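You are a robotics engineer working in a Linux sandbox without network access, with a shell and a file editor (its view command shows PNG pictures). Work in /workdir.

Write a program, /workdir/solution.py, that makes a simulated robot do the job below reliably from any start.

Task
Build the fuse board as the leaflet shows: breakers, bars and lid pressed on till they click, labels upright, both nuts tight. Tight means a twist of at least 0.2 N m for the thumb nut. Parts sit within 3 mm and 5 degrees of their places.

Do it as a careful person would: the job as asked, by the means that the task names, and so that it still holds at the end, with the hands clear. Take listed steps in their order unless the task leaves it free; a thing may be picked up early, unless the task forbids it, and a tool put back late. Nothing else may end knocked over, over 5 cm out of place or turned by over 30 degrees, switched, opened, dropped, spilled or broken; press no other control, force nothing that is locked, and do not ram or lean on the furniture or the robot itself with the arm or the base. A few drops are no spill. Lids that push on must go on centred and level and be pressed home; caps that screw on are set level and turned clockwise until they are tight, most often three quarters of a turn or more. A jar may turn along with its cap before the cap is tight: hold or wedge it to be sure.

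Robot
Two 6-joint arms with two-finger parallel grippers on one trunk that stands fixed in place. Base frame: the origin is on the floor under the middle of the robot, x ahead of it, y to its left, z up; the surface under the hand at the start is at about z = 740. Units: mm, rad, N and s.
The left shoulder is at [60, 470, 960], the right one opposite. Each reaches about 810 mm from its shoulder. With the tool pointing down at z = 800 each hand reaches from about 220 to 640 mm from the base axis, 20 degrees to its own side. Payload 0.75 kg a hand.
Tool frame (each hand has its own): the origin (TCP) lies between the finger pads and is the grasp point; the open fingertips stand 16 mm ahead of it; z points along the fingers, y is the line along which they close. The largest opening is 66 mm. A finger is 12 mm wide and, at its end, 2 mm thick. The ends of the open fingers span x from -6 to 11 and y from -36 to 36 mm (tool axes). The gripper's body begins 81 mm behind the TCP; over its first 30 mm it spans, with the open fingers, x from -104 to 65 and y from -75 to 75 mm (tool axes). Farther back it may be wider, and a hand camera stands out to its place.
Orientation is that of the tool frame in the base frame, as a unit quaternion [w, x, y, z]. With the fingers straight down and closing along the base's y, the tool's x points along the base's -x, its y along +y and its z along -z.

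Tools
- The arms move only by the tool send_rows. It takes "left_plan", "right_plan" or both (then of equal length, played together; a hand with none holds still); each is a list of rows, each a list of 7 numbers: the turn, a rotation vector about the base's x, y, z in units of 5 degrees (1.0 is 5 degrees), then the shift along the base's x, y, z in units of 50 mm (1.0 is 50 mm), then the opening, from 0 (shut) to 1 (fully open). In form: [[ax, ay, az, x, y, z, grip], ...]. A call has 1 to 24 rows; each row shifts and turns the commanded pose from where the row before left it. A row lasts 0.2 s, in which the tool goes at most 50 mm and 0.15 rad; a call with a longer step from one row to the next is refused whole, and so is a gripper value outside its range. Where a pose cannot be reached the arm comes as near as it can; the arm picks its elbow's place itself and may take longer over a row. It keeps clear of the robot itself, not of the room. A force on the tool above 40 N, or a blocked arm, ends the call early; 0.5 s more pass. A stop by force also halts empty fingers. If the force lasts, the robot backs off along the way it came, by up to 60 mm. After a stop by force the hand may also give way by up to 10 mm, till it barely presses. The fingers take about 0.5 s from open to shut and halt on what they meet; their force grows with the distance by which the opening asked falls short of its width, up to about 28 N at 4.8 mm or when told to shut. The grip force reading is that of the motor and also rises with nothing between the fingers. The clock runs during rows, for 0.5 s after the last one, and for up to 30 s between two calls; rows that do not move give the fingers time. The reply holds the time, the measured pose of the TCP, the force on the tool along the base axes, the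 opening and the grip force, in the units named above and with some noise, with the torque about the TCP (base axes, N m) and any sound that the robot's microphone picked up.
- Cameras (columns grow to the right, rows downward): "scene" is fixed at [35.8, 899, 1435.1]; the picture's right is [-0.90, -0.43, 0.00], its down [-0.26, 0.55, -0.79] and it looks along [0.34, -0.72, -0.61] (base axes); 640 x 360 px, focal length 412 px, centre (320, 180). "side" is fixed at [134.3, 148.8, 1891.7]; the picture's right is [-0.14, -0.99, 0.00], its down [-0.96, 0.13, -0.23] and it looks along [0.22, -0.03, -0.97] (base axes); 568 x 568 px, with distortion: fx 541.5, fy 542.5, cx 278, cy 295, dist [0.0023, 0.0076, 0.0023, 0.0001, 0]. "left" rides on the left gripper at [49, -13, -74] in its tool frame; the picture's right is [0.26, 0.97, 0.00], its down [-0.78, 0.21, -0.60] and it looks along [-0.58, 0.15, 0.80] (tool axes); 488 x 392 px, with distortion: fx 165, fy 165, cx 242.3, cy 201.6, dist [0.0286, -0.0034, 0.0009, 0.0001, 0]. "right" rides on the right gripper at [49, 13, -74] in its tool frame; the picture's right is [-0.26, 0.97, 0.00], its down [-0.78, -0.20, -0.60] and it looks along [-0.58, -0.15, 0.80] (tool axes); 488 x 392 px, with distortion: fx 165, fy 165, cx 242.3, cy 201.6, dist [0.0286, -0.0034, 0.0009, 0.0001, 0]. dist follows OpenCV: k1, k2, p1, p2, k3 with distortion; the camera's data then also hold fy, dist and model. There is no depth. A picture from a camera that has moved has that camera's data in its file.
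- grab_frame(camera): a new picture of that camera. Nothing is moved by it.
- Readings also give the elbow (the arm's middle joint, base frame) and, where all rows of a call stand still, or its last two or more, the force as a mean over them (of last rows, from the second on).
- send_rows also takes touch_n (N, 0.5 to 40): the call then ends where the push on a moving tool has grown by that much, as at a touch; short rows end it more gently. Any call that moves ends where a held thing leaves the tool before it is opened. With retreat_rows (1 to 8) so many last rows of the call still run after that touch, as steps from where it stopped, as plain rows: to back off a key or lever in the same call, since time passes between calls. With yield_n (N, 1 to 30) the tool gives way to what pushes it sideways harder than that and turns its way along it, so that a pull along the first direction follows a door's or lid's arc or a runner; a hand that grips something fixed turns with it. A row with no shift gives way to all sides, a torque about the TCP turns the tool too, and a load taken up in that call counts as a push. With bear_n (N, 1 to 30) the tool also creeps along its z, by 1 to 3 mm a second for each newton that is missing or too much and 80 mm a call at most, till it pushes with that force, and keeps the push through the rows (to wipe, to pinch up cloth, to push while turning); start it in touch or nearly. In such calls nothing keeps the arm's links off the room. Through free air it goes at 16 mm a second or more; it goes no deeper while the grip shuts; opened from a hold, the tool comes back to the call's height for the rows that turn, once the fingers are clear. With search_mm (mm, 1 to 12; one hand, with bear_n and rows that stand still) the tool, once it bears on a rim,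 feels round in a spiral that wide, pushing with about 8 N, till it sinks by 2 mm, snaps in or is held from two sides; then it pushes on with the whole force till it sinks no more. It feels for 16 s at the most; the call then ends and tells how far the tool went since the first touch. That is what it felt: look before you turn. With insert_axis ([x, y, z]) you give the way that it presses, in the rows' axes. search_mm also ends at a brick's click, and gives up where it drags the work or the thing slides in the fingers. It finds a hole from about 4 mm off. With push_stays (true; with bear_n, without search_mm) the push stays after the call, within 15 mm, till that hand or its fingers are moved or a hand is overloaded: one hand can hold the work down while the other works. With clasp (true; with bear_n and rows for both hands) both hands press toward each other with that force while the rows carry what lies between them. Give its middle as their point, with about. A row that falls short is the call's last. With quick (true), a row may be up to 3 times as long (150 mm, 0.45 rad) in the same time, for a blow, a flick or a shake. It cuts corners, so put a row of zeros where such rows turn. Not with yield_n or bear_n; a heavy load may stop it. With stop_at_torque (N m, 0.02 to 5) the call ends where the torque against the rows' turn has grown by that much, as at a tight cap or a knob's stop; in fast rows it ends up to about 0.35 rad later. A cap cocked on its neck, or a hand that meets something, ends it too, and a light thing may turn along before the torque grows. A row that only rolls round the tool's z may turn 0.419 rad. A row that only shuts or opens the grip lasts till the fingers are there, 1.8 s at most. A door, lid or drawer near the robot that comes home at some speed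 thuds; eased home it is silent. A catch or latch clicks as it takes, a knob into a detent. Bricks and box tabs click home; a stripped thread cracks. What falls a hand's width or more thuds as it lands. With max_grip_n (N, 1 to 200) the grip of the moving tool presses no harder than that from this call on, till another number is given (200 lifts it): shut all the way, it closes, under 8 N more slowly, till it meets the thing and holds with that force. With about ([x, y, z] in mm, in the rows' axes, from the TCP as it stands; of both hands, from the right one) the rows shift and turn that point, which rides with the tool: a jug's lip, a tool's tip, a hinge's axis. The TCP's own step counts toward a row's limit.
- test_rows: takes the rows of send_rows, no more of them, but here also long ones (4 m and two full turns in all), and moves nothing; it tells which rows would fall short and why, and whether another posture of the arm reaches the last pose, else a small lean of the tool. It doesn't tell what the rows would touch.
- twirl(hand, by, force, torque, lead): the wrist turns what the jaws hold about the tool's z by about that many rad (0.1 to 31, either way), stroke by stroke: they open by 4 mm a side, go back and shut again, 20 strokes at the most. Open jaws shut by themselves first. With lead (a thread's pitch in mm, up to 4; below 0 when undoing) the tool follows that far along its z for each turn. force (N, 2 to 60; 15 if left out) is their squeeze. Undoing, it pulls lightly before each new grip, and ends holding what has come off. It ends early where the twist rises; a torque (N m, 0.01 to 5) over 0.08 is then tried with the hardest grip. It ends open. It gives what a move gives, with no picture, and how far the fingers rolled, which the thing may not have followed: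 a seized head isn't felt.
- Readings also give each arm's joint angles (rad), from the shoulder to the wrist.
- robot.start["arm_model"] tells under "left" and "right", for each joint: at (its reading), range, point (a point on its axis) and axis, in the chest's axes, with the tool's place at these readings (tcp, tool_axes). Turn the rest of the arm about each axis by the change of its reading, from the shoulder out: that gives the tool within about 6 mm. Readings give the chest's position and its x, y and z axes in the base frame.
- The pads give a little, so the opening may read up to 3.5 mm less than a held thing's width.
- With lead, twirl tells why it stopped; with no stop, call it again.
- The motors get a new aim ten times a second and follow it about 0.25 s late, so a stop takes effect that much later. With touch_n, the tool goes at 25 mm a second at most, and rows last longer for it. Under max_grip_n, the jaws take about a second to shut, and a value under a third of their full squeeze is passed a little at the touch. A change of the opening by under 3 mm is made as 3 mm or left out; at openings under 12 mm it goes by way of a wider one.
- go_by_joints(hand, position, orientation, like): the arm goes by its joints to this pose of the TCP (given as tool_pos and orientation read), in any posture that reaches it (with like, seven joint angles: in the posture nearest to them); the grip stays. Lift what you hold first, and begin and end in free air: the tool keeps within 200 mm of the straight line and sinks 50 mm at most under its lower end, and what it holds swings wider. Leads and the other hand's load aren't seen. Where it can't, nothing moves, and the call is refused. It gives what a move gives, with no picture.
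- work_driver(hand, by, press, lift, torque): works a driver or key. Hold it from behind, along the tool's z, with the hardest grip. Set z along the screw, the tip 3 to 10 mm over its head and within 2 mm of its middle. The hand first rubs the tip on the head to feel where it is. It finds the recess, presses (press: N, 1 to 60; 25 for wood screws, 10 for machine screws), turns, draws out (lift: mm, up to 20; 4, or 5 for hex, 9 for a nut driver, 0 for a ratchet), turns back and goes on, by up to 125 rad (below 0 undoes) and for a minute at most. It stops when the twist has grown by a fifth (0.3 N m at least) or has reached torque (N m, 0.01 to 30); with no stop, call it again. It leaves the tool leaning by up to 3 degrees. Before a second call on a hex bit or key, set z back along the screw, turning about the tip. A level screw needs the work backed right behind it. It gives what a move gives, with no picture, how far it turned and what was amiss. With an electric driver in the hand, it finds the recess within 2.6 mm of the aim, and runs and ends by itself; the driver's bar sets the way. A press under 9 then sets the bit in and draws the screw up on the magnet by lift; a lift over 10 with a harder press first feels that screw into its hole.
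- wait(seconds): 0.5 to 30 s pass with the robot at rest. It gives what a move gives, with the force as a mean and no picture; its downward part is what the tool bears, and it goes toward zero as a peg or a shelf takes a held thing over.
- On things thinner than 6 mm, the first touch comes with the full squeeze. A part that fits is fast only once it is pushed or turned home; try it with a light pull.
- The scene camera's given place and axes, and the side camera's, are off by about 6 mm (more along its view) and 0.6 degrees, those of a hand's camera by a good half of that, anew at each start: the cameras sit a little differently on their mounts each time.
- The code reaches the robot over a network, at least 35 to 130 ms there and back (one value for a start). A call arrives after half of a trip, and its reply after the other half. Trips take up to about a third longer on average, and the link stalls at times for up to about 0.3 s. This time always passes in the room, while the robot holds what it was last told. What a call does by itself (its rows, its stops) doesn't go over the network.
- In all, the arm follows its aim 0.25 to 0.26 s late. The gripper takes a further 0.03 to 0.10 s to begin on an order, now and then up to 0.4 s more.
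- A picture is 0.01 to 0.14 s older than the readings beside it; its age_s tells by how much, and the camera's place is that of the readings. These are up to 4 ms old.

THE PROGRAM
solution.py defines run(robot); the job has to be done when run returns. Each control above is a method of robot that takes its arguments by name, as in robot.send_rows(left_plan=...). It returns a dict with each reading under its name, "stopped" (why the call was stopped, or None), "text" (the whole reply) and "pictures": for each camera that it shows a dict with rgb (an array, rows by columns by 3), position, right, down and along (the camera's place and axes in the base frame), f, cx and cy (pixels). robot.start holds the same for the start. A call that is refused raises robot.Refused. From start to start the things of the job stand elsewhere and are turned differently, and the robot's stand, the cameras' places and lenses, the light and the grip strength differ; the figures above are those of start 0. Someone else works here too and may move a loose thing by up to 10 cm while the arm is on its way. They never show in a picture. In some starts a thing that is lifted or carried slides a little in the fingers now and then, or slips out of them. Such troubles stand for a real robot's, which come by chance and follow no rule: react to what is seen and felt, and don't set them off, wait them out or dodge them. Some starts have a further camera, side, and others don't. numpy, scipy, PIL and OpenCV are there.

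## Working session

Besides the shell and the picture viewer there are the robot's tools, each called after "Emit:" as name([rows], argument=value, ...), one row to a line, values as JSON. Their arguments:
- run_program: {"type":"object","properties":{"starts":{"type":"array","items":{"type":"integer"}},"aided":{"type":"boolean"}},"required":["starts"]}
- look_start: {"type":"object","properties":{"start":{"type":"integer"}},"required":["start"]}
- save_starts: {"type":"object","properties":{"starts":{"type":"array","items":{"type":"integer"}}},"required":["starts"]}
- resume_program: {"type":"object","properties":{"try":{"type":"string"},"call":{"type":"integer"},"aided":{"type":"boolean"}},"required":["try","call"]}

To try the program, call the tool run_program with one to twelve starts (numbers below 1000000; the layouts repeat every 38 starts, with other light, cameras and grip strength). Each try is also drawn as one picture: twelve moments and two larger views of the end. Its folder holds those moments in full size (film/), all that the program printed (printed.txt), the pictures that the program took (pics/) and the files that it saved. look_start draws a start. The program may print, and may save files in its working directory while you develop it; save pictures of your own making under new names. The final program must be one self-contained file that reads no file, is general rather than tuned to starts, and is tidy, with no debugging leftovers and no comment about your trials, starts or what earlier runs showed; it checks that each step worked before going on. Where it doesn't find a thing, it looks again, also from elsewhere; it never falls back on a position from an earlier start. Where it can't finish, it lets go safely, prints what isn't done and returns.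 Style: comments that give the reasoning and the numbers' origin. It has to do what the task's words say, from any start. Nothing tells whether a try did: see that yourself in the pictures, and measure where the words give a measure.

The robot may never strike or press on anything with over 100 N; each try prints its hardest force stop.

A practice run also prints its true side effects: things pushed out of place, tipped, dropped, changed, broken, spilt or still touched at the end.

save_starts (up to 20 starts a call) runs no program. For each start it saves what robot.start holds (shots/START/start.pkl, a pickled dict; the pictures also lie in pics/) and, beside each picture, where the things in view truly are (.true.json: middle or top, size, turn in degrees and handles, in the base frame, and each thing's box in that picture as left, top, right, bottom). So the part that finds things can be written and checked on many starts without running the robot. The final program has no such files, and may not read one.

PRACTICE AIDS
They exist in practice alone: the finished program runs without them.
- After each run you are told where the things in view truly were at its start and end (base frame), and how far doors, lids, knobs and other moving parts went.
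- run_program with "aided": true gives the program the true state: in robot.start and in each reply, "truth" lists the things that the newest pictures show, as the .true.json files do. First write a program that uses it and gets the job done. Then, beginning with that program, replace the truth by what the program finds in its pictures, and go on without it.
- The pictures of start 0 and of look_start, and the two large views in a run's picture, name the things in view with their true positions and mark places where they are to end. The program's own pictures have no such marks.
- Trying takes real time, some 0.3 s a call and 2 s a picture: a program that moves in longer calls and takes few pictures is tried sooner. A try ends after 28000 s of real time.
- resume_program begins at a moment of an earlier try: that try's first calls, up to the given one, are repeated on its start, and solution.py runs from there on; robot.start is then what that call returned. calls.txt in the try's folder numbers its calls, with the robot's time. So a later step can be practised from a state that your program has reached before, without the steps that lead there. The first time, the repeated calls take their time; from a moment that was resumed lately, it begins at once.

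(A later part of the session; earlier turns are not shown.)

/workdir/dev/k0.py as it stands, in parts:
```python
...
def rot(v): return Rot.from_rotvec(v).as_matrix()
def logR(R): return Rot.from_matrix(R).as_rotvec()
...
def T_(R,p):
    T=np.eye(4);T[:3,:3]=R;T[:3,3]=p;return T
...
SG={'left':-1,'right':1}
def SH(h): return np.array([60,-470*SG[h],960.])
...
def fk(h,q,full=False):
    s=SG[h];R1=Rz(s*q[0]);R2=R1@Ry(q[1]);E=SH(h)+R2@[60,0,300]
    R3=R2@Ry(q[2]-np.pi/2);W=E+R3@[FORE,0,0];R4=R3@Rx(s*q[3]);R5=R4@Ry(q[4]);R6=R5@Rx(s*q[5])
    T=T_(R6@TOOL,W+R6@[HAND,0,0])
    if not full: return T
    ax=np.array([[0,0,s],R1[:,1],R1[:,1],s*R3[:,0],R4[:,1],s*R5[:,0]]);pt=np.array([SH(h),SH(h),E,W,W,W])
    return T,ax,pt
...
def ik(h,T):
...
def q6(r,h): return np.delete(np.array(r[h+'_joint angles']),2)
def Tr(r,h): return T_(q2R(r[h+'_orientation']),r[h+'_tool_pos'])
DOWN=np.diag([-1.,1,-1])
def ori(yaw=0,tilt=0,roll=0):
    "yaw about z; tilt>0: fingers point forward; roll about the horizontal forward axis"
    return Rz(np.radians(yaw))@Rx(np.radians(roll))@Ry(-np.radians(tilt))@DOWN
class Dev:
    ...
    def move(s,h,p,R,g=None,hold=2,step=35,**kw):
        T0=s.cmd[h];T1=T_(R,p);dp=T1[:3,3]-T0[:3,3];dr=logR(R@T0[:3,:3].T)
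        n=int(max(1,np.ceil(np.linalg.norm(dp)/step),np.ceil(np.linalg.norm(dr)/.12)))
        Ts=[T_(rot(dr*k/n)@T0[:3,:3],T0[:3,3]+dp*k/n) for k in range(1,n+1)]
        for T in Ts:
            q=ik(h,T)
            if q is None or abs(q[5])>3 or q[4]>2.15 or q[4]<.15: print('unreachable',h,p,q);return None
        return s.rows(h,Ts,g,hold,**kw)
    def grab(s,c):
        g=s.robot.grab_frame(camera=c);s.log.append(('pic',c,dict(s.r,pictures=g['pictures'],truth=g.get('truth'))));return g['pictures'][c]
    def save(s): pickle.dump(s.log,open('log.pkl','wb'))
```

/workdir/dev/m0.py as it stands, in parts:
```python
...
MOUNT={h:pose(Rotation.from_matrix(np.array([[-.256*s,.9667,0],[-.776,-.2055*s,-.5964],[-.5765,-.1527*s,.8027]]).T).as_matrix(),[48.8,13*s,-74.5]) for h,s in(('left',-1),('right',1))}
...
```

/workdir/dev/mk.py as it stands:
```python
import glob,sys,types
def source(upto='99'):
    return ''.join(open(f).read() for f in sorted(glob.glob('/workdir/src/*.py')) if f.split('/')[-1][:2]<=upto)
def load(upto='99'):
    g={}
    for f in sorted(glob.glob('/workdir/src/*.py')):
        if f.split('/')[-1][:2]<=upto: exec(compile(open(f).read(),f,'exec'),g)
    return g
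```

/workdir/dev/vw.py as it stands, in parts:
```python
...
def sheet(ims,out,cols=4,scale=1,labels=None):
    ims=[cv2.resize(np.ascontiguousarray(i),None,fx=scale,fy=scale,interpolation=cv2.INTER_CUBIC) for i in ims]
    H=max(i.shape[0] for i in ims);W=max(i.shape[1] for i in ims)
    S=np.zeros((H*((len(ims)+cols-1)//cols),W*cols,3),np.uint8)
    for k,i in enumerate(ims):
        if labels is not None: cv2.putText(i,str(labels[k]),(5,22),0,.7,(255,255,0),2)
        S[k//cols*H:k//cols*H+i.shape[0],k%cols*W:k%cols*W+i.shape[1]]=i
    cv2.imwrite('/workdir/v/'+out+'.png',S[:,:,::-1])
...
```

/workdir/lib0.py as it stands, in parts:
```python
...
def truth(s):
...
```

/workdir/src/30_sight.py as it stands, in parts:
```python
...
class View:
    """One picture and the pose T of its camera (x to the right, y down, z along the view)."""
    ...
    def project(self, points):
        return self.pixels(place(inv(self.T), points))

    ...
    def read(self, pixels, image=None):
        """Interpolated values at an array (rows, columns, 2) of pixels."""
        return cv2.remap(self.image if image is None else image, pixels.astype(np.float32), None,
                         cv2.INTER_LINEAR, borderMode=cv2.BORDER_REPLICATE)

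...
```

```bash
cd /workdir; cat > solution.py <<'E'
import sys,os;sys.path.insert(0,'/workdir/dev')
from k0 import *
def run(robot):
    d=Dev(robot);t0=time.time();print('begin',t0)
    d.move('right',[450,-250,950],ori(0));d.move('left',[500,170,900],ori(-90))
    def both(row,n=1):
        r=robot.send_rows(left_plan=[list(row)+[1]]*n,right_plan=[list(row)+[1]]*n)
        for h in SG: d.cmd[h]=T_(rot(np.radians(np.array(row[:3])*5*n))@d.cmd[h][:3,:3],d.cmd[h][:3,3]+np.array(row[3:6])*50*n)
        d.log.append(('move',{k:v.copy() for k,v in d.cmd.items()},r))
    for k in range(5): both([0]*6,1 if k<3 else 15)
    axes=(3,5,1) if os.getcwd().endswith('0') else (4,0,2)
    for a in axes:
        u=np.zeros(6);u[a]=2/50 if a>2 else .1
        for s,n in((1,8),(-1,14),(1,10)):
            for k in range(n): both(u*s)
        both([0]*6,15)
    d.save();print('end',time.time(),d.log[-1][2]['t'])
E
```

```text
(no output)
```

Emit:
run_program(starts=[0,1])

```text
start 0: the program ran to its end; ended at 106 s after 106 calls; force stops 0; side effects: none; picture: runs/005_start0/film.png
truly, at the start (base frame, mm): cable grommet middle [286.0, 189.0, 756.0], turned 162.0 degrees; cable grommet middle [276.0, 282.0, 746.0], turned 77.0 degrees; cable grommet middle [392.0, -84.0, 759.0], turned -167.0 degrees; spacer sleeve middle [301.0, -84.0, 768.0], turned 64.0 degrees; spacer sleeve middle [285.0, -4.0, 760.0], turned 105.0 degrees; front cover middle [607.0, 478.0, 773.0], turned -8.0 degrees; neutral bar middle [333.0, 30.0, 765.0], turned -90.0 degrees; earth bar middle [367.0, -247.0, 755.0], turned 18.0 degrees; main switch middle [611.0, -299.0, 766.0], turned -118.0 degrees; trip switch middle [281.0, 76.0, 763.0], turned 180.0 degrees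; orange breaker middle [578.0, -165.0, 786.0], turned -90.0 degrees; blue breaker middle [468.0, -265.0, 786.0], turned -90.0 degrees; blue breaker middle [578.0, -105.0, 786.0], turned -90.0 degrees; green breaker middle [468.0, -220.0, 786.0], turned -90.0 degrees; green breaker middle [468.0, -175.0, 786.0], turned -90.0 degrees; blanking module middle [460.0, -88.0, 757.0], turned 96.0 degrees
truly, at the end (base frame, mm): cable grommet middle [286.0, 189.0, 756.0], turned 162.0 degrees; cable grommet middle [276.0, 282.0, 746.0], turned 77.0 degrees; cable grommet middle [392.0, -84.0, 759.0], turned -167.0 degrees; spacer sleeve middle [301.0, -84.0, 768.0], turned 64.0 degrees; spacer sleeve middle [285.0, -4.0, 760.0], turned 105.0 degrees; front cover middle [607.0, 478.0, 773.0], turned -8.0 degrees; neutral bar middle [333.0, 30.0, 765.0], turned -90.0 degrees; earth bar middle [367.0, -247.0, 755.0], turned 18.0 degrees; main switch middle [611.0, -299.0, 766.0], turned -118.0 degrees; trip switch middle [281.0, 76.0, 763.0], turned 180.0 degrees; orange breaker middle [578.0, -165.0, 786.0], turned -90.0 degrees; blue breaker middle [468.0, -265.0, 786.0], turned -90.0 degrees; blue breaker middle [578.0, -105.0, 786.0], turned -90.0 degrees; green breaker middle [468.0, -220.0, 786.0], turned -90.0 degrees; green breaker middle [468.0, -175.0, 786.0], turned -90.0 degrees; blanking module middle [460.0, -88.0, 757.0], turned 96.0 degrees
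begin 1798225648.5595026
end 1798225738.5895312 106.2

start 1: the program ran to its end; ended at 99 s after 106 calls; force stops 0; side effects: none; picture: runs/005_start1/film.png
truly, at the start (base frame, mm): cable grommet middle [304.0, 300.0, 759.0], turned 26.0 degrees; cable grommet middle [421.0, -84.0, 759.0], turned -93.0 degrees; cable grommet middle [368.0, 38.0, 759.0], turned 36.0 degrees; spacer sleeve middle [650.0, -200.0, 760.0], turned -110.0 degrees; spacer sleeve middle [317.0, -126.0, 768.0], turned 155.0 degrees; front cover middle [530.0, 415.0, 773.0], turned -90.0 degrees; neutral bar middle [379.0, 117.0, 755.0], turned 13.0 degrees; earth bar middle [305.0, -6.0, 755.0], turned -4.0 degrees; main switch middle [643.0, -313.0, 764.0], turned -85.0 degrees; trip switch middle [307.0, -217.0, 766.0], turned -106.0 degrees; orange breaker middle [578.0, -165.0, 786.0], turned -90.0 degrees; blue breaker middle [468.0, -265.0, 786.0], turned -90.0 degrees; blue breaker middle [578.0, -105.0, 786.0], turned -90.0 degrees; green breaker middle [468.0, -220.0, 786.0], turned -90.0 degrees; green breaker middle [468.0, -175.0, 786.0], turned -90.0 degrees; blanking module middle [344.0, -298.0, 757.0], turned -93.0 degrees
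truly, at the end (base frame, mm): cable grommet middle [304.0, 300.0, 759.0], turned 26.0 degrees; cable grommet middle [421.0, -84.0, 759.0], turned -93.0 degrees; cable grommet middle [368.0, 38.0, 759.0], turned 36.0 degrees; spacer sleeve middle [650.0, -200.0, 760.0], turned -110.0 degrees; spacer sleeve middle [317.0, -126.0, 768.0], turned 155.0 degrees; front cover middle [530.0, 415.0, 773.0], turned -90.0 degrees; neutral bar middle [379.0, 117.0, 755.0], turned 13.0 degrees; earth bar middle [305.0, -6.0, 755.0], turned -4.0 degrees; main switch middle [643.0, -313.0, 764.0], turned -85.0 degrees; trip switch middle [307.0, -217.0, 766.0], turned -106.0 degrees; orange breaker middle [578.0, -165.0, 786.0], turned -90.0 degrees; blue breaker middle [468.0, -265.0, 786.0], turned -90.0 degrees; blue breaker middle [578.0, -105.0, 786.0], turned -90.0 degrees; green breaker middle [468.0, -220.0, 786.0], turned -90.0 degrees; green breaker middle [468.0, -175.0, 786.0], turned -90.0 degrees; blanking module middle [344.0, -298.0, 757.0], turned -93.0 degrees
begin 1798225648.593975
end 1798225732.4044282 99.2
```

```bash
cd /workdir/dev; python -c "import matplotlib; print(matplotlib.__version__)"; cat > t9.py <<'E'
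from k0 import *
np.set_printoptions(precision=1,suppress=True,linewidth=200,formatter={'float':lambda x:'%5.1f'%x})
L=pickle.load(open('/workdir/runs/005_start0/log.pkl','rb'))
for k,c,r in L[2:41]:
    o=[]
    for h in ('left',):
        Tm=Tr(r,h);e=np.r_[c[h][:3,3]-Tm[:3,3],logR(c[h][:3,:3]@Tm[:3,:3].T)*1000]
        o+=[c[h][:3,3],e,(ik(h,c[h])-ik(h,Tm))*1000,q6(r,h)[[0,1,2,4]]*1000,np.array(r[h+'_contact_force'])]
    print('%.1f'%r['t'],*o)
E
python t9.py
```

```text
6.0 [500.0 170.0 900.0] [  3.3  -0.5  -0.3   0.0 -28.3  -2.8] [  3.3  -6.9  13.2 -16.1 -29.7   3.0] [595.0 700.0 1044.0 1422.0] [-15.5  10.0  -2.3]
6.8 [500.0 170.0 900.0] [  3.2  -0.4  -0.4   0.0 -28.3  -2.8] [  3.2  -7.4  14.5 -16.1 -30.5   2.9] [595.0 700.0 1042.0 1422.0] [-14.1  10.2  -2.2]
7.7 [500.0 170.0 900.0] [  3.1  -0.4  -0.5   0.0 -28.3  -2.8] [  3.3  -7.7  15.3 -16.1 -31.1   3.0] [595.0 700.0 1042.0 1422.0] [ -9.5   5.9  -1.0]
8.5 [500.0 170.0 900.0] [  3.0  -0.4  -0.5   0.0 -28.3  -2.8] [  3.4  -8.1  16.0 -16.1 -31.3   3.1] [595.0 700.0 1042.0 1422.0] [ -8.9   5.9  -0.3]
12.1 [500.0 170.0 900.0] [  2.5  -0.4  -0.2   0.0 -28.3  -2.8] [  3.9 -10.1  18.6 -16.0 -32.0   3.7] [595.0 702.0 1040.0 1424.0] [ -6.6   4.9   0.3]
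15.7 [500.0 170.0 900.0] [  2.4  -0.5   0.1   0.0 -28.3  -2.8] [  4.2 -10.4  18.2 -16.0 -31.2   3.9] [595.0 702.0 1038.0 1424.0] [ -5.7   4.3   1.1]
16.6 [502.0 170.0 900.0] [  3.0  -0.3   0.1   0.0 -31.1   0.0] [  3.8 -10.9  19.1 -17.5 -34.0   6.5] [593.0 709.0 1028.0 1429.0] [-15.7   9.9  -2.3]
17.4 [504.0 170.0 900.0] [  4.2  -0.8  -0.2   0.0 -31.1   0.0] [  3.3  -5.3   9.9 -17.5 -30.5   5.9] [592.0 710.0 1023.0 1433.0] [-14.8   9.3  -2.2]
18.2 [506.0 170.0 900.0] [  3.9  -0.8   0.5   0.0 -31.1   0.0] [  3.6  -7.0  10.6 -17.4 -29.6   6.1] [590.0 719.0 1011.0 1436.0] [-15.4   9.5  -2.1]
19.1 [508.0 170.0 900.0] [  3.9  -1.8   0.1   0.0 -28.3   2.8] [  4.6  -2.2   3.4 -15.7 -24.8   9.6] [585.0 724.0 1000.0 1442.0] [-15.7   9.1  -2.4]
19.9 [510.0 170.0 900.0] [  4.3  -1.2  -0.2   0.0 -28.3   2.8] [  3.2  -2.0   4.1 -15.7 -25.7   8.2] [585.0 731.0 986.0 1449.0] [-16.3  10.1  -3.4]
20.7 [512.0 170.0 900.0] [  4.6  -0.7   0.9   0.0 -28.3   2.8] [  2.1  -2.9   2.0 -15.7 -22.7   7.0] [583.0 740.0 976.0 1452.0] [-15.8   9.8  -2.8]
21.6 [514.0 170.0 900.0] [  3.8  -1.0   0.7   0.0 -28.3   2.8] [  3.4  -5.2   6.8 -15.6 -25.4   8.1] [581.0 749.0 956.0 1461.0] [-16.2  10.4  -2.8]
22.4 [516.0 170.0 900.0] [  4.4  -0.7   0.4   0.0 -28.3   2.8] [  2.3  -3.4   4.7 -15.5 -25.0   7.0] [579.0 756.0 944.0 1468.0] [-15.2   9.8  -2.3]
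23.2 [514.0 170.0 900.0] [  2.2  -1.0   0.4   0.0 -28.3   2.8] [  5.0 -11.3  19.1 -15.5 -31.5   9.6] [579.0 756.0 944.0 1468.0] [  5.4  -4.3   3.8]
24.0 [512.0 170.0 900.0] [  1.1  -1.8   2.0  -1.4 -32.5   2.8] [  7.8 -18.5  26.8 -16.6 -36.4  12.6] [579.0 756.0 949.0 1466.0] [  8.1  -4.2   3.6]
24.8 [510.0 170.0 900.0] [  0.8  -2.8   5.7  -7.1 -38.2   2.8] [  9.0 -26.7  29.1 -15.0 -38.3  13.8] [579.0 756.0 962.0 1461.0] [ 11.4  -6.4   2.7]
25.7 [508.0 170.0 900.0] [  0.5  -2.3   7.4  -8.5 -42.5   1.4] [  9.0 -34.0  36.7 -16.3 -42.8  12.6] [581.0 756.0 969.0 1459.0] [ 11.9  -7.6   2.5]
26.5 [506.0 170.0 900.0] [  1.1  -3.4  12.1 -14.2 -48.1   1.4] [  9.6 -39.4  30.3 -14.7 -38.9  13.2] [583.0 754.0 984.0 1450.0] [ 15.6  -9.5   1.1]
27.3 [504.0 170.0 900.0] [  2.5  -3.6  16.8 -18.4 -58.0   1.4] [  9.2 -46.8  27.4 -16.8 -39.2  13.3] [586.0 754.0 1002.0 1445.0] [ 17.4 -11.2  -0.2]
28.1 [502.0 170.0 900.0] [  2.4  -3.1  17.2 -18.4 -58.0   1.4] [  8.6 -48.5  29.0 -17.0 -39.0  12.8] [588.0 747.0 1016.0 1438.0] [ 17.4 -11.4  -0.1]
29.0 [500.0 170.0 900.0] [  2.4  -3.4  17.1 -18.4 -58.0   1.4] [  9.1 -47.5  27.2 -17.1 -38.2  13.4] [590.0 742.0 1028.0 1433.0] [ 17.0 -11.2  -0.3]
29.8 [498.0 170.0 900.0] [  2.8  -3.3  16.8 -18.4 -58.0   1.4] [  8.6 -45.9  25.0 -17.2 -37.6  13.1] [593.0 731.0 1045.0 1424.0] [ 18.1 -11.7  -0.4]
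30.6 [496.0 170.0 900.0] [  2.7  -2.8  16.5 -18.4 -55.1   0.0] [  7.4 -45.0  24.2 -15.9 -35.3  10.3] [595.0 724.0 1058.0 1419.0] [ 16.9 -10.2  -0.4]
31.4 [494.0 170.0 900.0] [  3.6  -3.8  16.8 -18.4 -55.1   0.0] [  8.1 -39.7  13.4 -16.0 -29.7  11.2] [597.0 714.0 1075.0 1410.0] [ 16.1 -11.2   0.4]
32.2 [492.0 170.0 900.0] [  2.5  -4.3  17.5 -18.4 -58.0   0.0] [ 10.7 -44.8  19.9 -17.6 -33.5  14.1] [597.0 709.0 1087.0 1405.0] [ 16.2  -9.8  -0.8]
33.1 [490.0 170.0 900.0] [  2.9  -4.1  17.9 -18.4 -55.1   0.0] [  9.4 -42.3  13.8 -16.2 -27.5  12.7] [599.0 702.0 1101.0 1396.0] [ 16.3 -10.0   0.3]
33.9 [488.0 170.0 900.0] [  1.6  -4.7  17.4 -18.4 -55.1   0.0] [ 11.8 -44.6  19.7 -16.2 -31.0  15.1] [600.0 696.0 1107.0 1395.0] [ 15.9 -10.9  -1.1]
34.7 [490.0 170.0 900.0] [  4.1  -4.3  17.1 -18.4 -55.1   0.0] [  8.4 -37.0   7.1 -16.3 -26.0  11.8] [600.0 695.0 1112.0 1391.0] [  0.3  -0.3  -5.0]
35.5 [492.0 170.0 900.0] [  4.1  -3.0  13.2 -14.1 -48.1   0.0] [  6.2 -29.7   7.6 -15.7 -25.6   9.3] [600.0 695.0 1098.0 1396.0] [ -6.3   4.7  -4.1]
36.4 [494.0 170.0 900.0] [  5.0  -2.3  11.0 -11.3 -45.3   0.0] [  4.4 -23.1   3.4 -16.5 -24.1   7.5] [600.0 695.0 1091.0 1400.0] [ -8.5   5.0  -3.3]
37.2 [496.0 170.0 900.0] [  4.5  -1.6   6.8  -7.1 -38.2   0.0] [  3.6 -15.9   5.1 -15.9 -24.7   6.5] [599.0 695.0 1077.0 1407.0] [-11.3   6.7  -3.6]
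38.0 [498.0 170.0 900.0] [  4.2  -1.5   4.2  -2.8 -33.9   0.0] [  4.2 -10.2   3.7 -16.9 -23.2   7.2] [597.0 695.0 1066.0 1410.0] [-13.2   8.5  -2.8]
38.9 [500.0 170.0 900.0] [  4.6  -1.2   0.9   0.0 -31.1   0.0] [  3.6  -3.6   3.1 -17.6 -25.3   6.5] [595.0 695.0 1054.0 1417.0] [-15.8  10.2  -1.8]
39.7 [502.0 170.0 900.0] [  4.9  -1.6   0.0   0.0 -28.3   0.0] [  3.3   1.1  -2.3 -16.0 -22.3   5.9] [593.0 698.0 1047.0 1421.0] [-15.6   9.3  -2.8]
40.5 [504.0 170.0 900.0] [  5.5  -1.6   0.6   0.0 -31.1   0.0] [  3.2   0.8  -3.8 -17.5 -22.9   6.0] [592.0 705.0 1037.0 1424.0] [-15.8   9.9  -2.8]
41.3 [506.0 170.0 900.0] [  5.2  -1.7   0.4   0.0 -28.3   0.0] [  3.1   2.2  -5.6 -15.9 -20.1   5.5] [588.0 712.0 1023.0 1431.0] [-16.4   9.9  -2.0]
42.1 [508.0 170.0 900.0] [  4.5  -1.1   0.1   0.0 -31.1   2.8] [  3.4  -3.8   6.3 -17.3 -28.4   8.7] [586.0 724.0 1000.0 1443.0] [-16.1  10.5  -1.8]
45.8 [508.0 170.0 900.0] [  3.8  -1.3  -0.4   0.0 -28.3   0.0] [  3.9  -3.4   7.3 -15.8 -27.5   6.1] [586.0 724.0 997.0 1443.0] [-13.2   7.3  -1.9]Traceback (most recent call last):
  File "<string>", line 1, in <module>
    import matplotlib; print(matplotlib.__version__)
    ^^^^^^^^^^^^^^^^^
ModuleNotFoundError: No module named 'matplotlib'
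```

```bash
cd /workdir/dev; cat >> vw.py <<'E'
def plots(items,out,cols=3,size=(480,300)):
    "items: (title,[(x,y),...],line)"
    ims=[];C=[(200,0,0),(0,130,0),(0,0,220),(200,120,0),(150,0,150),(0,140,140)]
    for it in items:
        title,series=it[:2];line=len(it)<3 or it[2]
        W,H=size;im=np.full((H,W,3),255,np.uint8)
        xs=np.concatenate([np.ravel(s[0]) for s in series]);ys=np.concatenate([np.ravel(s[1]) for s in series])
        x0,x1,y0,y1=xs.min(),xs.max()+1e-9,ys.min(),ys.max()+1e-9
        f=lambda x,y:(int(50+(x-x0)/(x1-x0)*(W-60)),int(H-20-(y-y0)/(y1-y0)*(H-42)))
        for k in range(5):
            x=x0+(x1-x0)*k/4;y=y0+(y1-y0)*k/4
            cv2.line(im,f(x,y0),f(x,y1),(225,)*3);cv2.line(im,f(x0,y),f(x1,y),(225,)*3)
            cv2.putText(im,'%.4g'%x,(f(x,y0)[0]-28,H-4),0,.38,(0,0,0));cv2.putText(im,'%.4g'%y,(0,f(x0,y)[1]+4),0,.38,(0,0,0))
        for s,c in zip(series,C*5):
            p=[f(a,b) for a,b in zip(*s)]
            for a in p: cv2.circle(im,a,2,c,-1)
            if line: cv2.polylines(im,[np.array(p)],False,c,1,cv2.LINE_AA)
        cv2.putText(im,title,(60,14),0,.5,(0,0,0));ims.append(im)
    sheet(ims,out,cols)
E
cat > t9.py <<'E'
from k0 import *;from vw import plots
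it=[];it2=[]
for h in SG:
  D=[]
  for run in('005_start0','005_start1'):
    L=pickle.load(open(f'/workdir/runs/{run}/log.pkl','rb'));T0=Tr(L[0][2],h);off=T0[:3,:3].T@DOWN;print(h,run,T0[:3,3],L[0][2][h+'_orientation'],L[0][2][h+'_contact_force'])
    E=[];Q=[];U=[]
    for k,c,r in L[2:]:
        q=q6(r,h);C=T_(c[h][:3,:3]@off,c[h][:3,3]);E.append((ik(h,C)-q)*1000);Q.append(q*1000);T,ax,pt=fk(h,q,True)
        U.append(np.r_[np.cross(ax[:3],T[:3,3]-pt[:3])@r[h+'_contact_force']/1000,ax[3:]@r[h+'_wrist_torque']])
    D.append((np.array(Q),np.array(E),np.array(U)))
  for j in range(6):
    it.append((f'{h} e{j} vs q',[(Q[:,j],E[:,j]) for Q,E,U in D]));it2.append((f'{h} tau{j} vs e',[(E[:,j],U[:,j]) for Q,E,U in D],False))
plots(it,'a',size=(480,260));plots(it2,'b',size=(480,260))
E
python t9.py
```

```text
left 005_start0 [ 317.7  157.3 1067.8] [-0.004, 0.0, 1.0, 0.005] [-0.2, -0.3, -0.4]
left 005_start1 [ 273.    98.5 1071.9] [-0.003, 0.001, 1.0, 0.004] [-0.6, -0.5, -0.2]
right 005_start0 [ 333.7 -116.8  984.9] [-0.004, 0.0, 1.0, -0.004] [0.0, -0.4, -0.4]
right 005_start1 [ 261.6 -125.4 1084.2] [-0.003, 0.0, 1.0, -0.005] [0.2, 0.4, 0.5]
```

View /workdir/v/a.png

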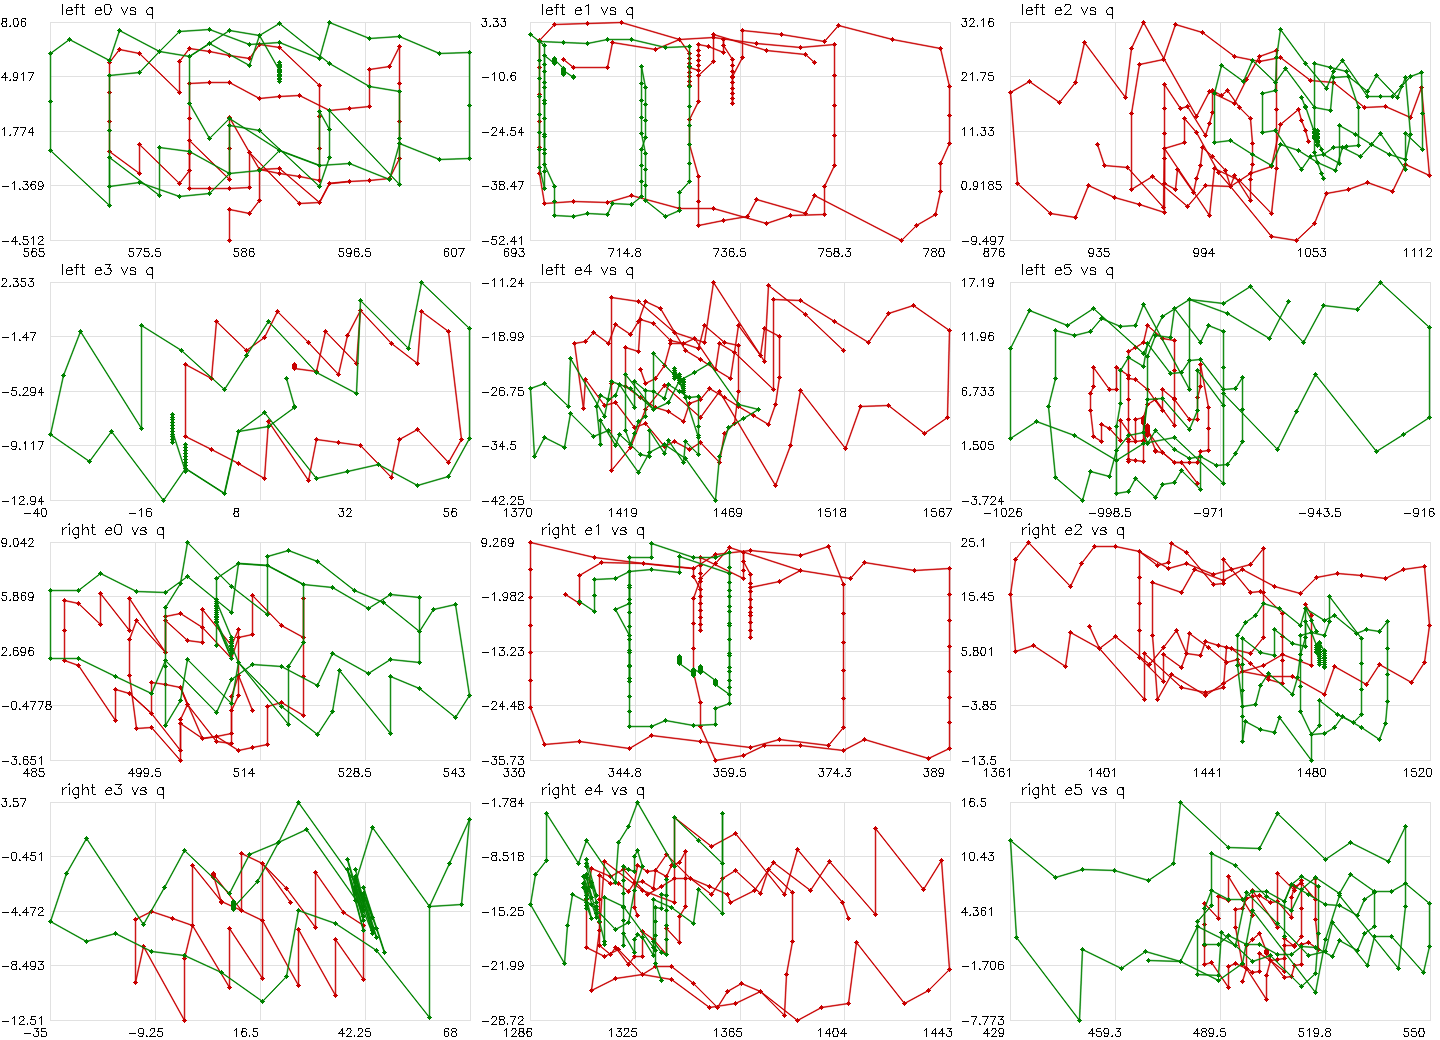

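View /workdir/v/b.png

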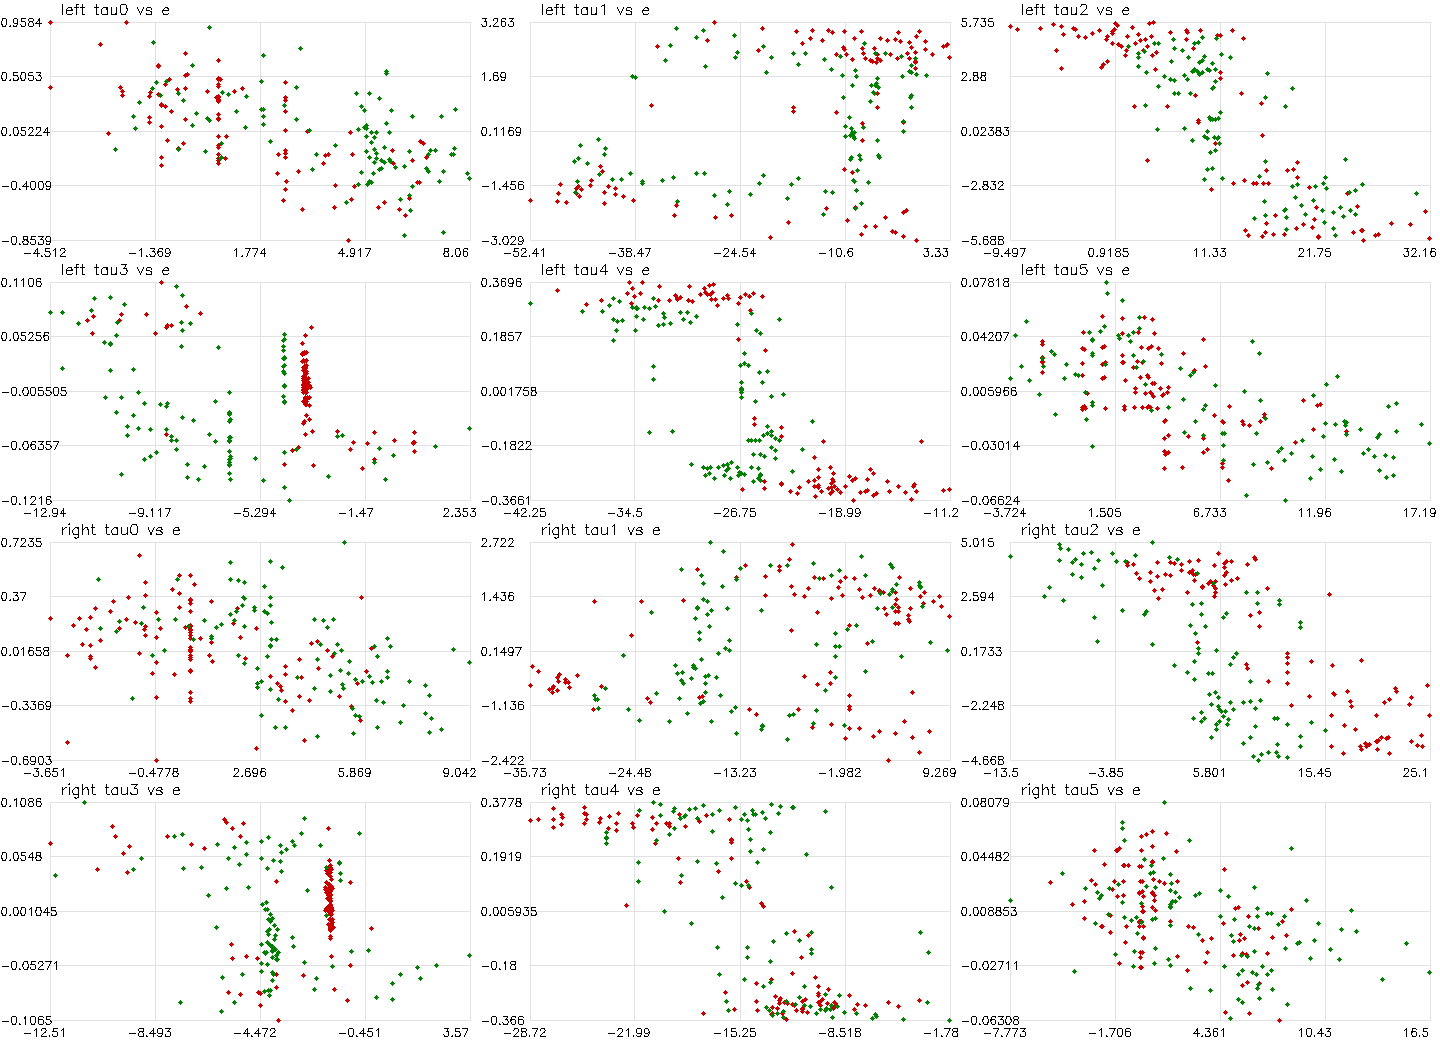

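```bash
cd /workdir/dev; cat > t9.py <<'E'
from k0 import *;from vw import plots
it=[]
for h,run in (('right','005_start0'),('left','005_start1')):
    L=pickle.load(open(f'/workdir/runs/{run}/log.pkl','rb'));T0=Tr(L[0][2],h);off=T0[:3,:3].T@DOWN
    E=[];Q=[]
    for k,c,r in L[2:]:
        C=T_(c[h][:3,:3]@off,c[h][:3,3]);E.append(ik(h,C)*1000);Q.append(q6(r,h)*1000)
    E=np.array(E);Q=np.array(Q);n=np.arange(len(Q))
    for j in (0,3,4,5): it.append((f'{h} {j}',[(n,E[:,j]),(n,Q[:,j])]))
plots(it,'a',cols=2,size=(750,270))
E
python t9.py
```

```text
(no output)
```

View /workdir/v/a.png

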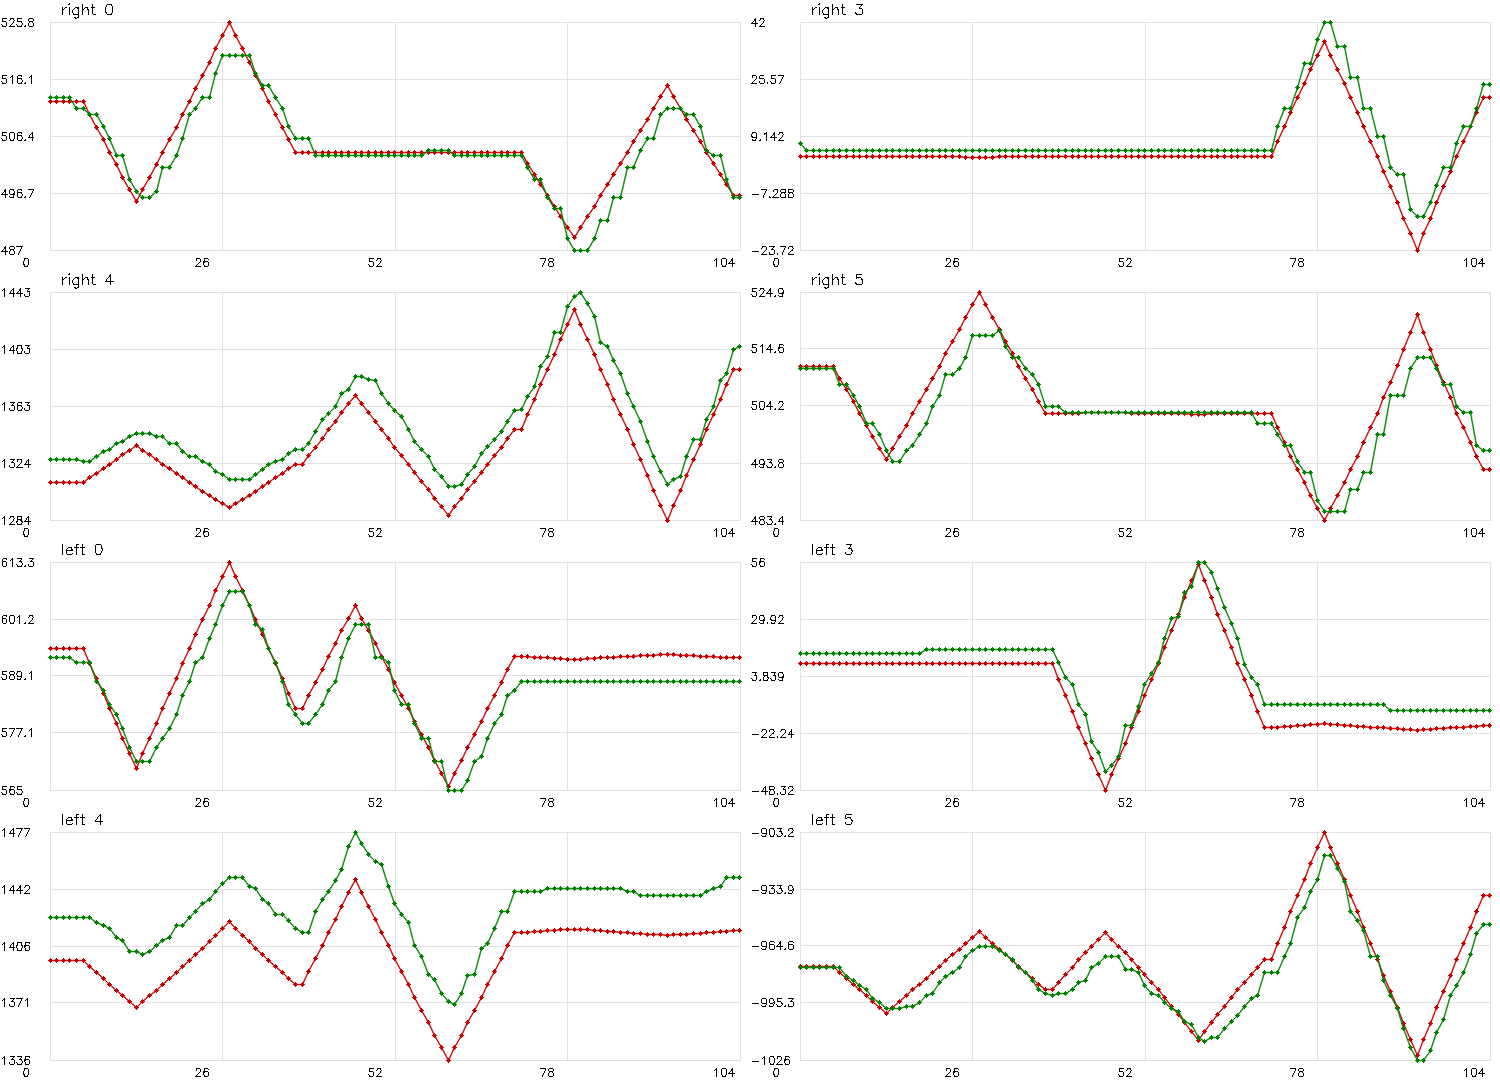

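```bash
cd /workdir/dev; cat > t10.py <<'E'
from m0 import *;import lib0,k0;from vw import sheet
np.set_printoptions(precision=2,suppress=True,linewidth=200)
R=[]
for s in range(38):
    r=lib0.load(s);row=[]
    for h in('left','right'):
        p=r['pictures'][h];v=View(p);g=gap(MOUNT[h],inv(k0.Tr(r,h))@v.T);row+=[*g[:3],*(g[3:]/DEG),p['f'],p['dist'][0]]
    p=r['pictures']['scene'];row+=[*p['position'],p['f'],*r['chest position']];R.append(row)
    if s<3: print({c:p['rgb'].shape for c,p in r['pictures'].items()},r['pictures']['left']['position'],r['pictures']['left']['right'])
R=np.array(R);print(R.mean(0));print(R.min(0));print(R.max(0))
print(lib0.load(0)['arm_model']['left'])
sheet([lib0.load(s)['pictures']['scene']['rgb'] for s in(1,2,8,37)],'a',cols=2,scale=1.15)
E
python t10.py
```

```text
{'scene': (360, 640, 3), 'right': (392, 488, 3), 'left': (392, 488, 3), 'side': (568, 568, 3)} [ 269.4  144.3 1143. ] [-0.26  0.97  0.01]
{'scene': (360, 640, 3), 'right': (392, 488, 3), 'left': (392, 488, 3), 'side': (568, 568, 3)} [ 223.9   84.7 1146.9] [-0.26  0.97  0.01]
{'scene': (360, 640, 3), 'right': (392, 488, 3), 'left': (392, 488, 3), 'side': (568, 568, 3)} [ 295.6   73.6 1100.4] [-0.25  0.97  0.01]
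[  -0.1     0.02   -0.25   -0.03   -0.02   -0.01  165.      0.03   -0.3    -0.3     0.39    0.03   -0.02    0.01  165.      0.03  313.62   67.32 1635.14  421.47   -0.02    0.01  959.99]
[   -0.95    -0.95    -0.63    -0.19    -0.15    -0.12   165.       0.03    -1.39    -1.58     0.01    -0.19    -0.16    -0.14   165.       0.03  -414.4  -1045.6   1407.6    324.8     -0.3     -0.2
   959.8 ]
[   0.77    0.95    0.15    0.11    0.16    0.15  165.      0.03    1.02    1.1     2.49    0.2     0.14    0.13  165.      0.03  906.5  1002.4  2322.5   494.5     0.2     0.2   960.2 ]
{'at': [0.88122, 0.16738, 0.0, 1.33116, 0.0007, 1.65684, 0.88], 'range': [[-3.05433, 3.05433], [-1.81514, 1.22173], [0.0, 0.0], [0.03491, 3.10669], [-3.05433, 3.05433], [-1.8326, 2.19911], [-3.05433, 3.05433]], 'point': [[60.0, 470.0, -48.0], [60.0, 470.0, 0.0], [60.0, 470.0, 0.0], [129.1, 386.1, 285.9], [256.0, 232.2, 300.3], [319.5, 155.3, 307.6], [318.5, 156.3, 202.8]], 'axis': [[0.0, 0.0, -1.0], [0.7716, 0.6362, 0.0], [0.0, 0.0, 0.0], [0.7716, 0.6362, 0.0], [-0.6345, 0.7695, -0.0723], [0.7716, 0.6361, -0.0007], [0.0093, -0.0101, 0.9999]], 'slides': [False, False, False, False, False, False, False], 'tcp': [317.7, 157.3, 107.9], 'tool_axes': [[-1.0, 0.0004, 0.0085], [0.0005, 0.9999, 0.0101], [-0.0085, 0.0101, -0.9999]]}
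```

View /workdir/v/a.png

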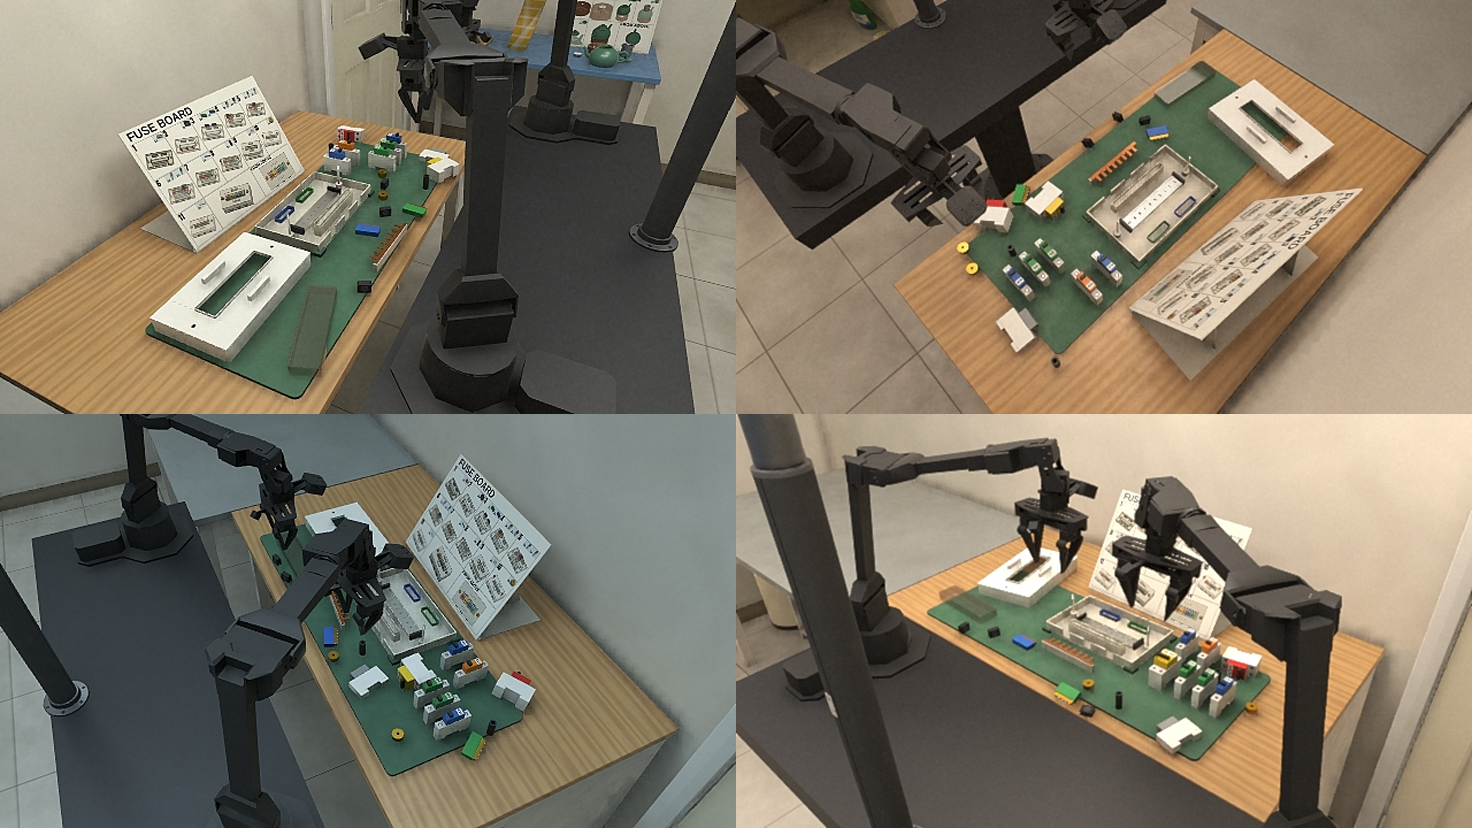

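```bash
cd /workdir/dev; cat > t11.py <<'E'
from m0 import *;import lib0,k0;from vw import sheet
# reference: start 0's side picture, sheet corners by hand
ref=lib0.load(0)['pictures']['side']['rgb'];c=np.float32([[162,36],[380,24],[367,158],[184,170]])
W,H=630,450;Hm=cv2.getPerspectiveTransform(c,np.float32([[0,0],[W,0],[W,H],[0,H]]));R=cv2.warpPerspective(ref,Hm,(W,H),flags=cv2.INTER_CUBIC)
g=lambda a:cv2.cvtColor(a,cv2.COLOR_RGB2GRAY)
sift=cv2.SIFT_create();k0_,d0=sift.detectAndCompute(g(R),None);out=[];lab=[]
for s in range(38):
    r=lib0.load(s);best=None
    for cam in('side','scene','left','right'):
        v=View(r['pictures'][cam])
        o=[t for t in lib0.truth(s) if t['name']=='orange breaker'][0]['centre'];hx,hy=o[0]-48,o[1]+265
        # rectify roughly on the expected plane first
        uu,vv=np.meshgrid(np.linspace(-330,330,990),np.linspace(380,-80,690))
        Pw=np.stack([hx+175+vv*.5,hy-20-uu,740+vv*.866],-1);im=v.read(v.project(Pw),v.raw).astype(np.uint8)
        k,d=sift.detectAndCompute(g(im),None)
        if d is None or len(k)<9: continue
        m=[a for a,b in cv2.BFMatcher().knnMatch(d,d0,k=2) if a.distance<.85*b.distance]
        if len(m)<8: continue
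        Hh,inl=cv2.findHomography(np.float32([k[a.queryIdx].pt for a in m]),np.float32([k0_[a.trainIdx].pt for a in m]),cv2.RANSAC,5)
        if Hh is not None and (best is None or inl.sum()>best[0]): best=(inl.sum(),cv2.warpPerspective(im,Hh,(W,H)))
    a=best[1][335:440,410:600].astype(np.float32);a=a/np.percentile(a.reshape(-1,3),80,axis=0)*200;m=a.mean(2,keepdims=True);out.append((m+(a-m)*2.2).clip(0,255).astype(np.uint8));lab.append(s)
sheet(out,'a',cols=8,labels=lab)
E
python t11.py
```

```text
(no output)
```

View /workdir/v/a.png

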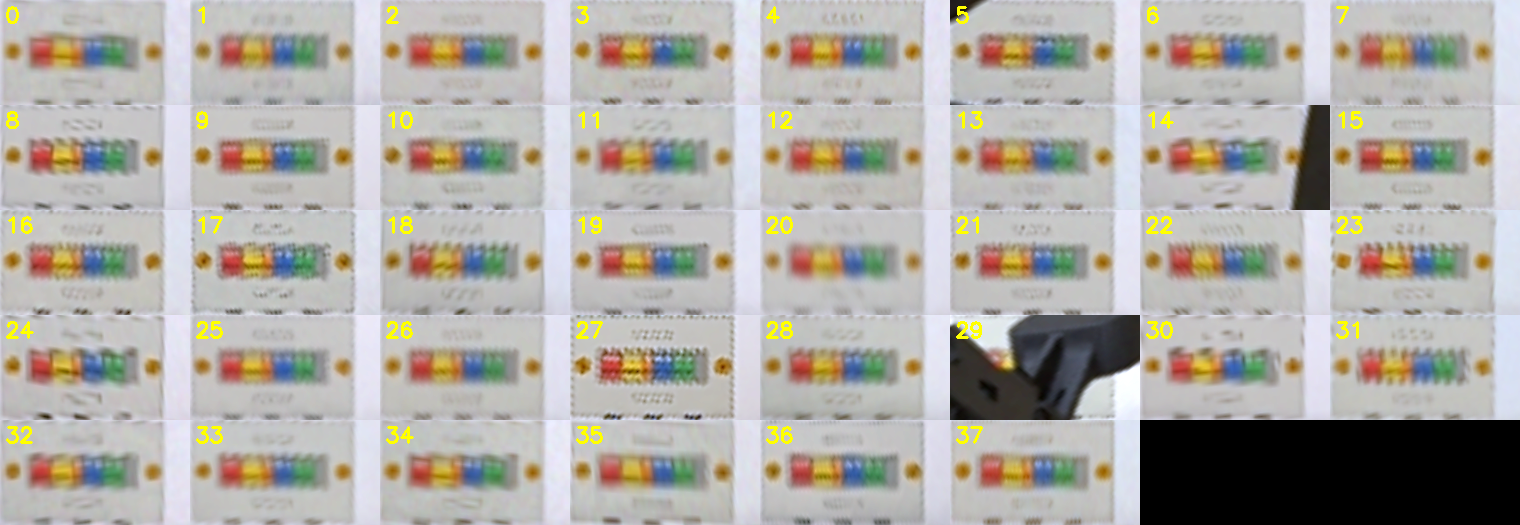

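```bash
cd /workdir; cat > solution.py <<'E'
import sys,os;sys.path.insert(0,'/workdir/dev');sys.path.insert(0,'/workdir')
from k0 import *;import lib0
def run(robot):
    d=Dev(robot);s=int(os.getcwd().split('start')[-1]);t0=time.time()
    o=[t for t in lib0.truth(s%38) if t['name']=='orange breaker'][0]['centre'];hx,hy=o[0]-48,o[1]+265
    def V(h,p,*o,g=None):
        p=np.array(p,float)
        while ik(h,T_(ori(*o),p+(8,0,0))) is None: p[:2]+=(SH(h)-p)[:2]*.02
        if d.move(h,p,ori(*o),g=g,step=45,hold=1) is not None: d.grab(h)
    d.move('right',[300,-450,1030],ori(0),step=45)
    for x,y in((-70,60),(-200,70),(-200,330),(0,330)): V('left',[hx+x,hy+y,930],0)
    d.move('left',[300,450,1030],ori(0),step=45);d.grab('scene')
    if 'side' in robot.start['pictures']: d.grab('side')
    for x,y in((0,-400),(-200,-400),(-200,-180),(-40,-200)): V('right',[hx+x,hy+y,930],0)
    if s==0:
        for g in(.75,.5,.25,0): V('right',[640,-250,1060],0,60,g=g)
        d.move('right',[400,-130,1000],ori(0),g=1)
        for g in(.75,.5,.25,0): V('left',[640,250,1060],0,60,g=g)
        V('left',[400,40,1030],-90,30,g=1)
        for y in(45,90,-45,-90):
            d.move('right',[400,-130,1000],ori(y));d.grab('left')
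        for p,o in(([400,-250,950],(0,)),([401,-250,950],(0,)),([401,-250,955],(0,)),([450,-300,920],(40,20))):
            q=Rot.from_matrix(ori(*o)).as_quat()[[3,0,1,2]];t=time.time()
            r=robot.go_by_joints(hand='right',position=p,orientation=list(q));print(time.time()-t,r['t'],r['right_tool_pos'],r['right_orientation'],r['text'][:150])
        print(r['text'])
    d.save();print('end',time.time()-t0,d.r['t'])
E
```

```text
(no output)
```

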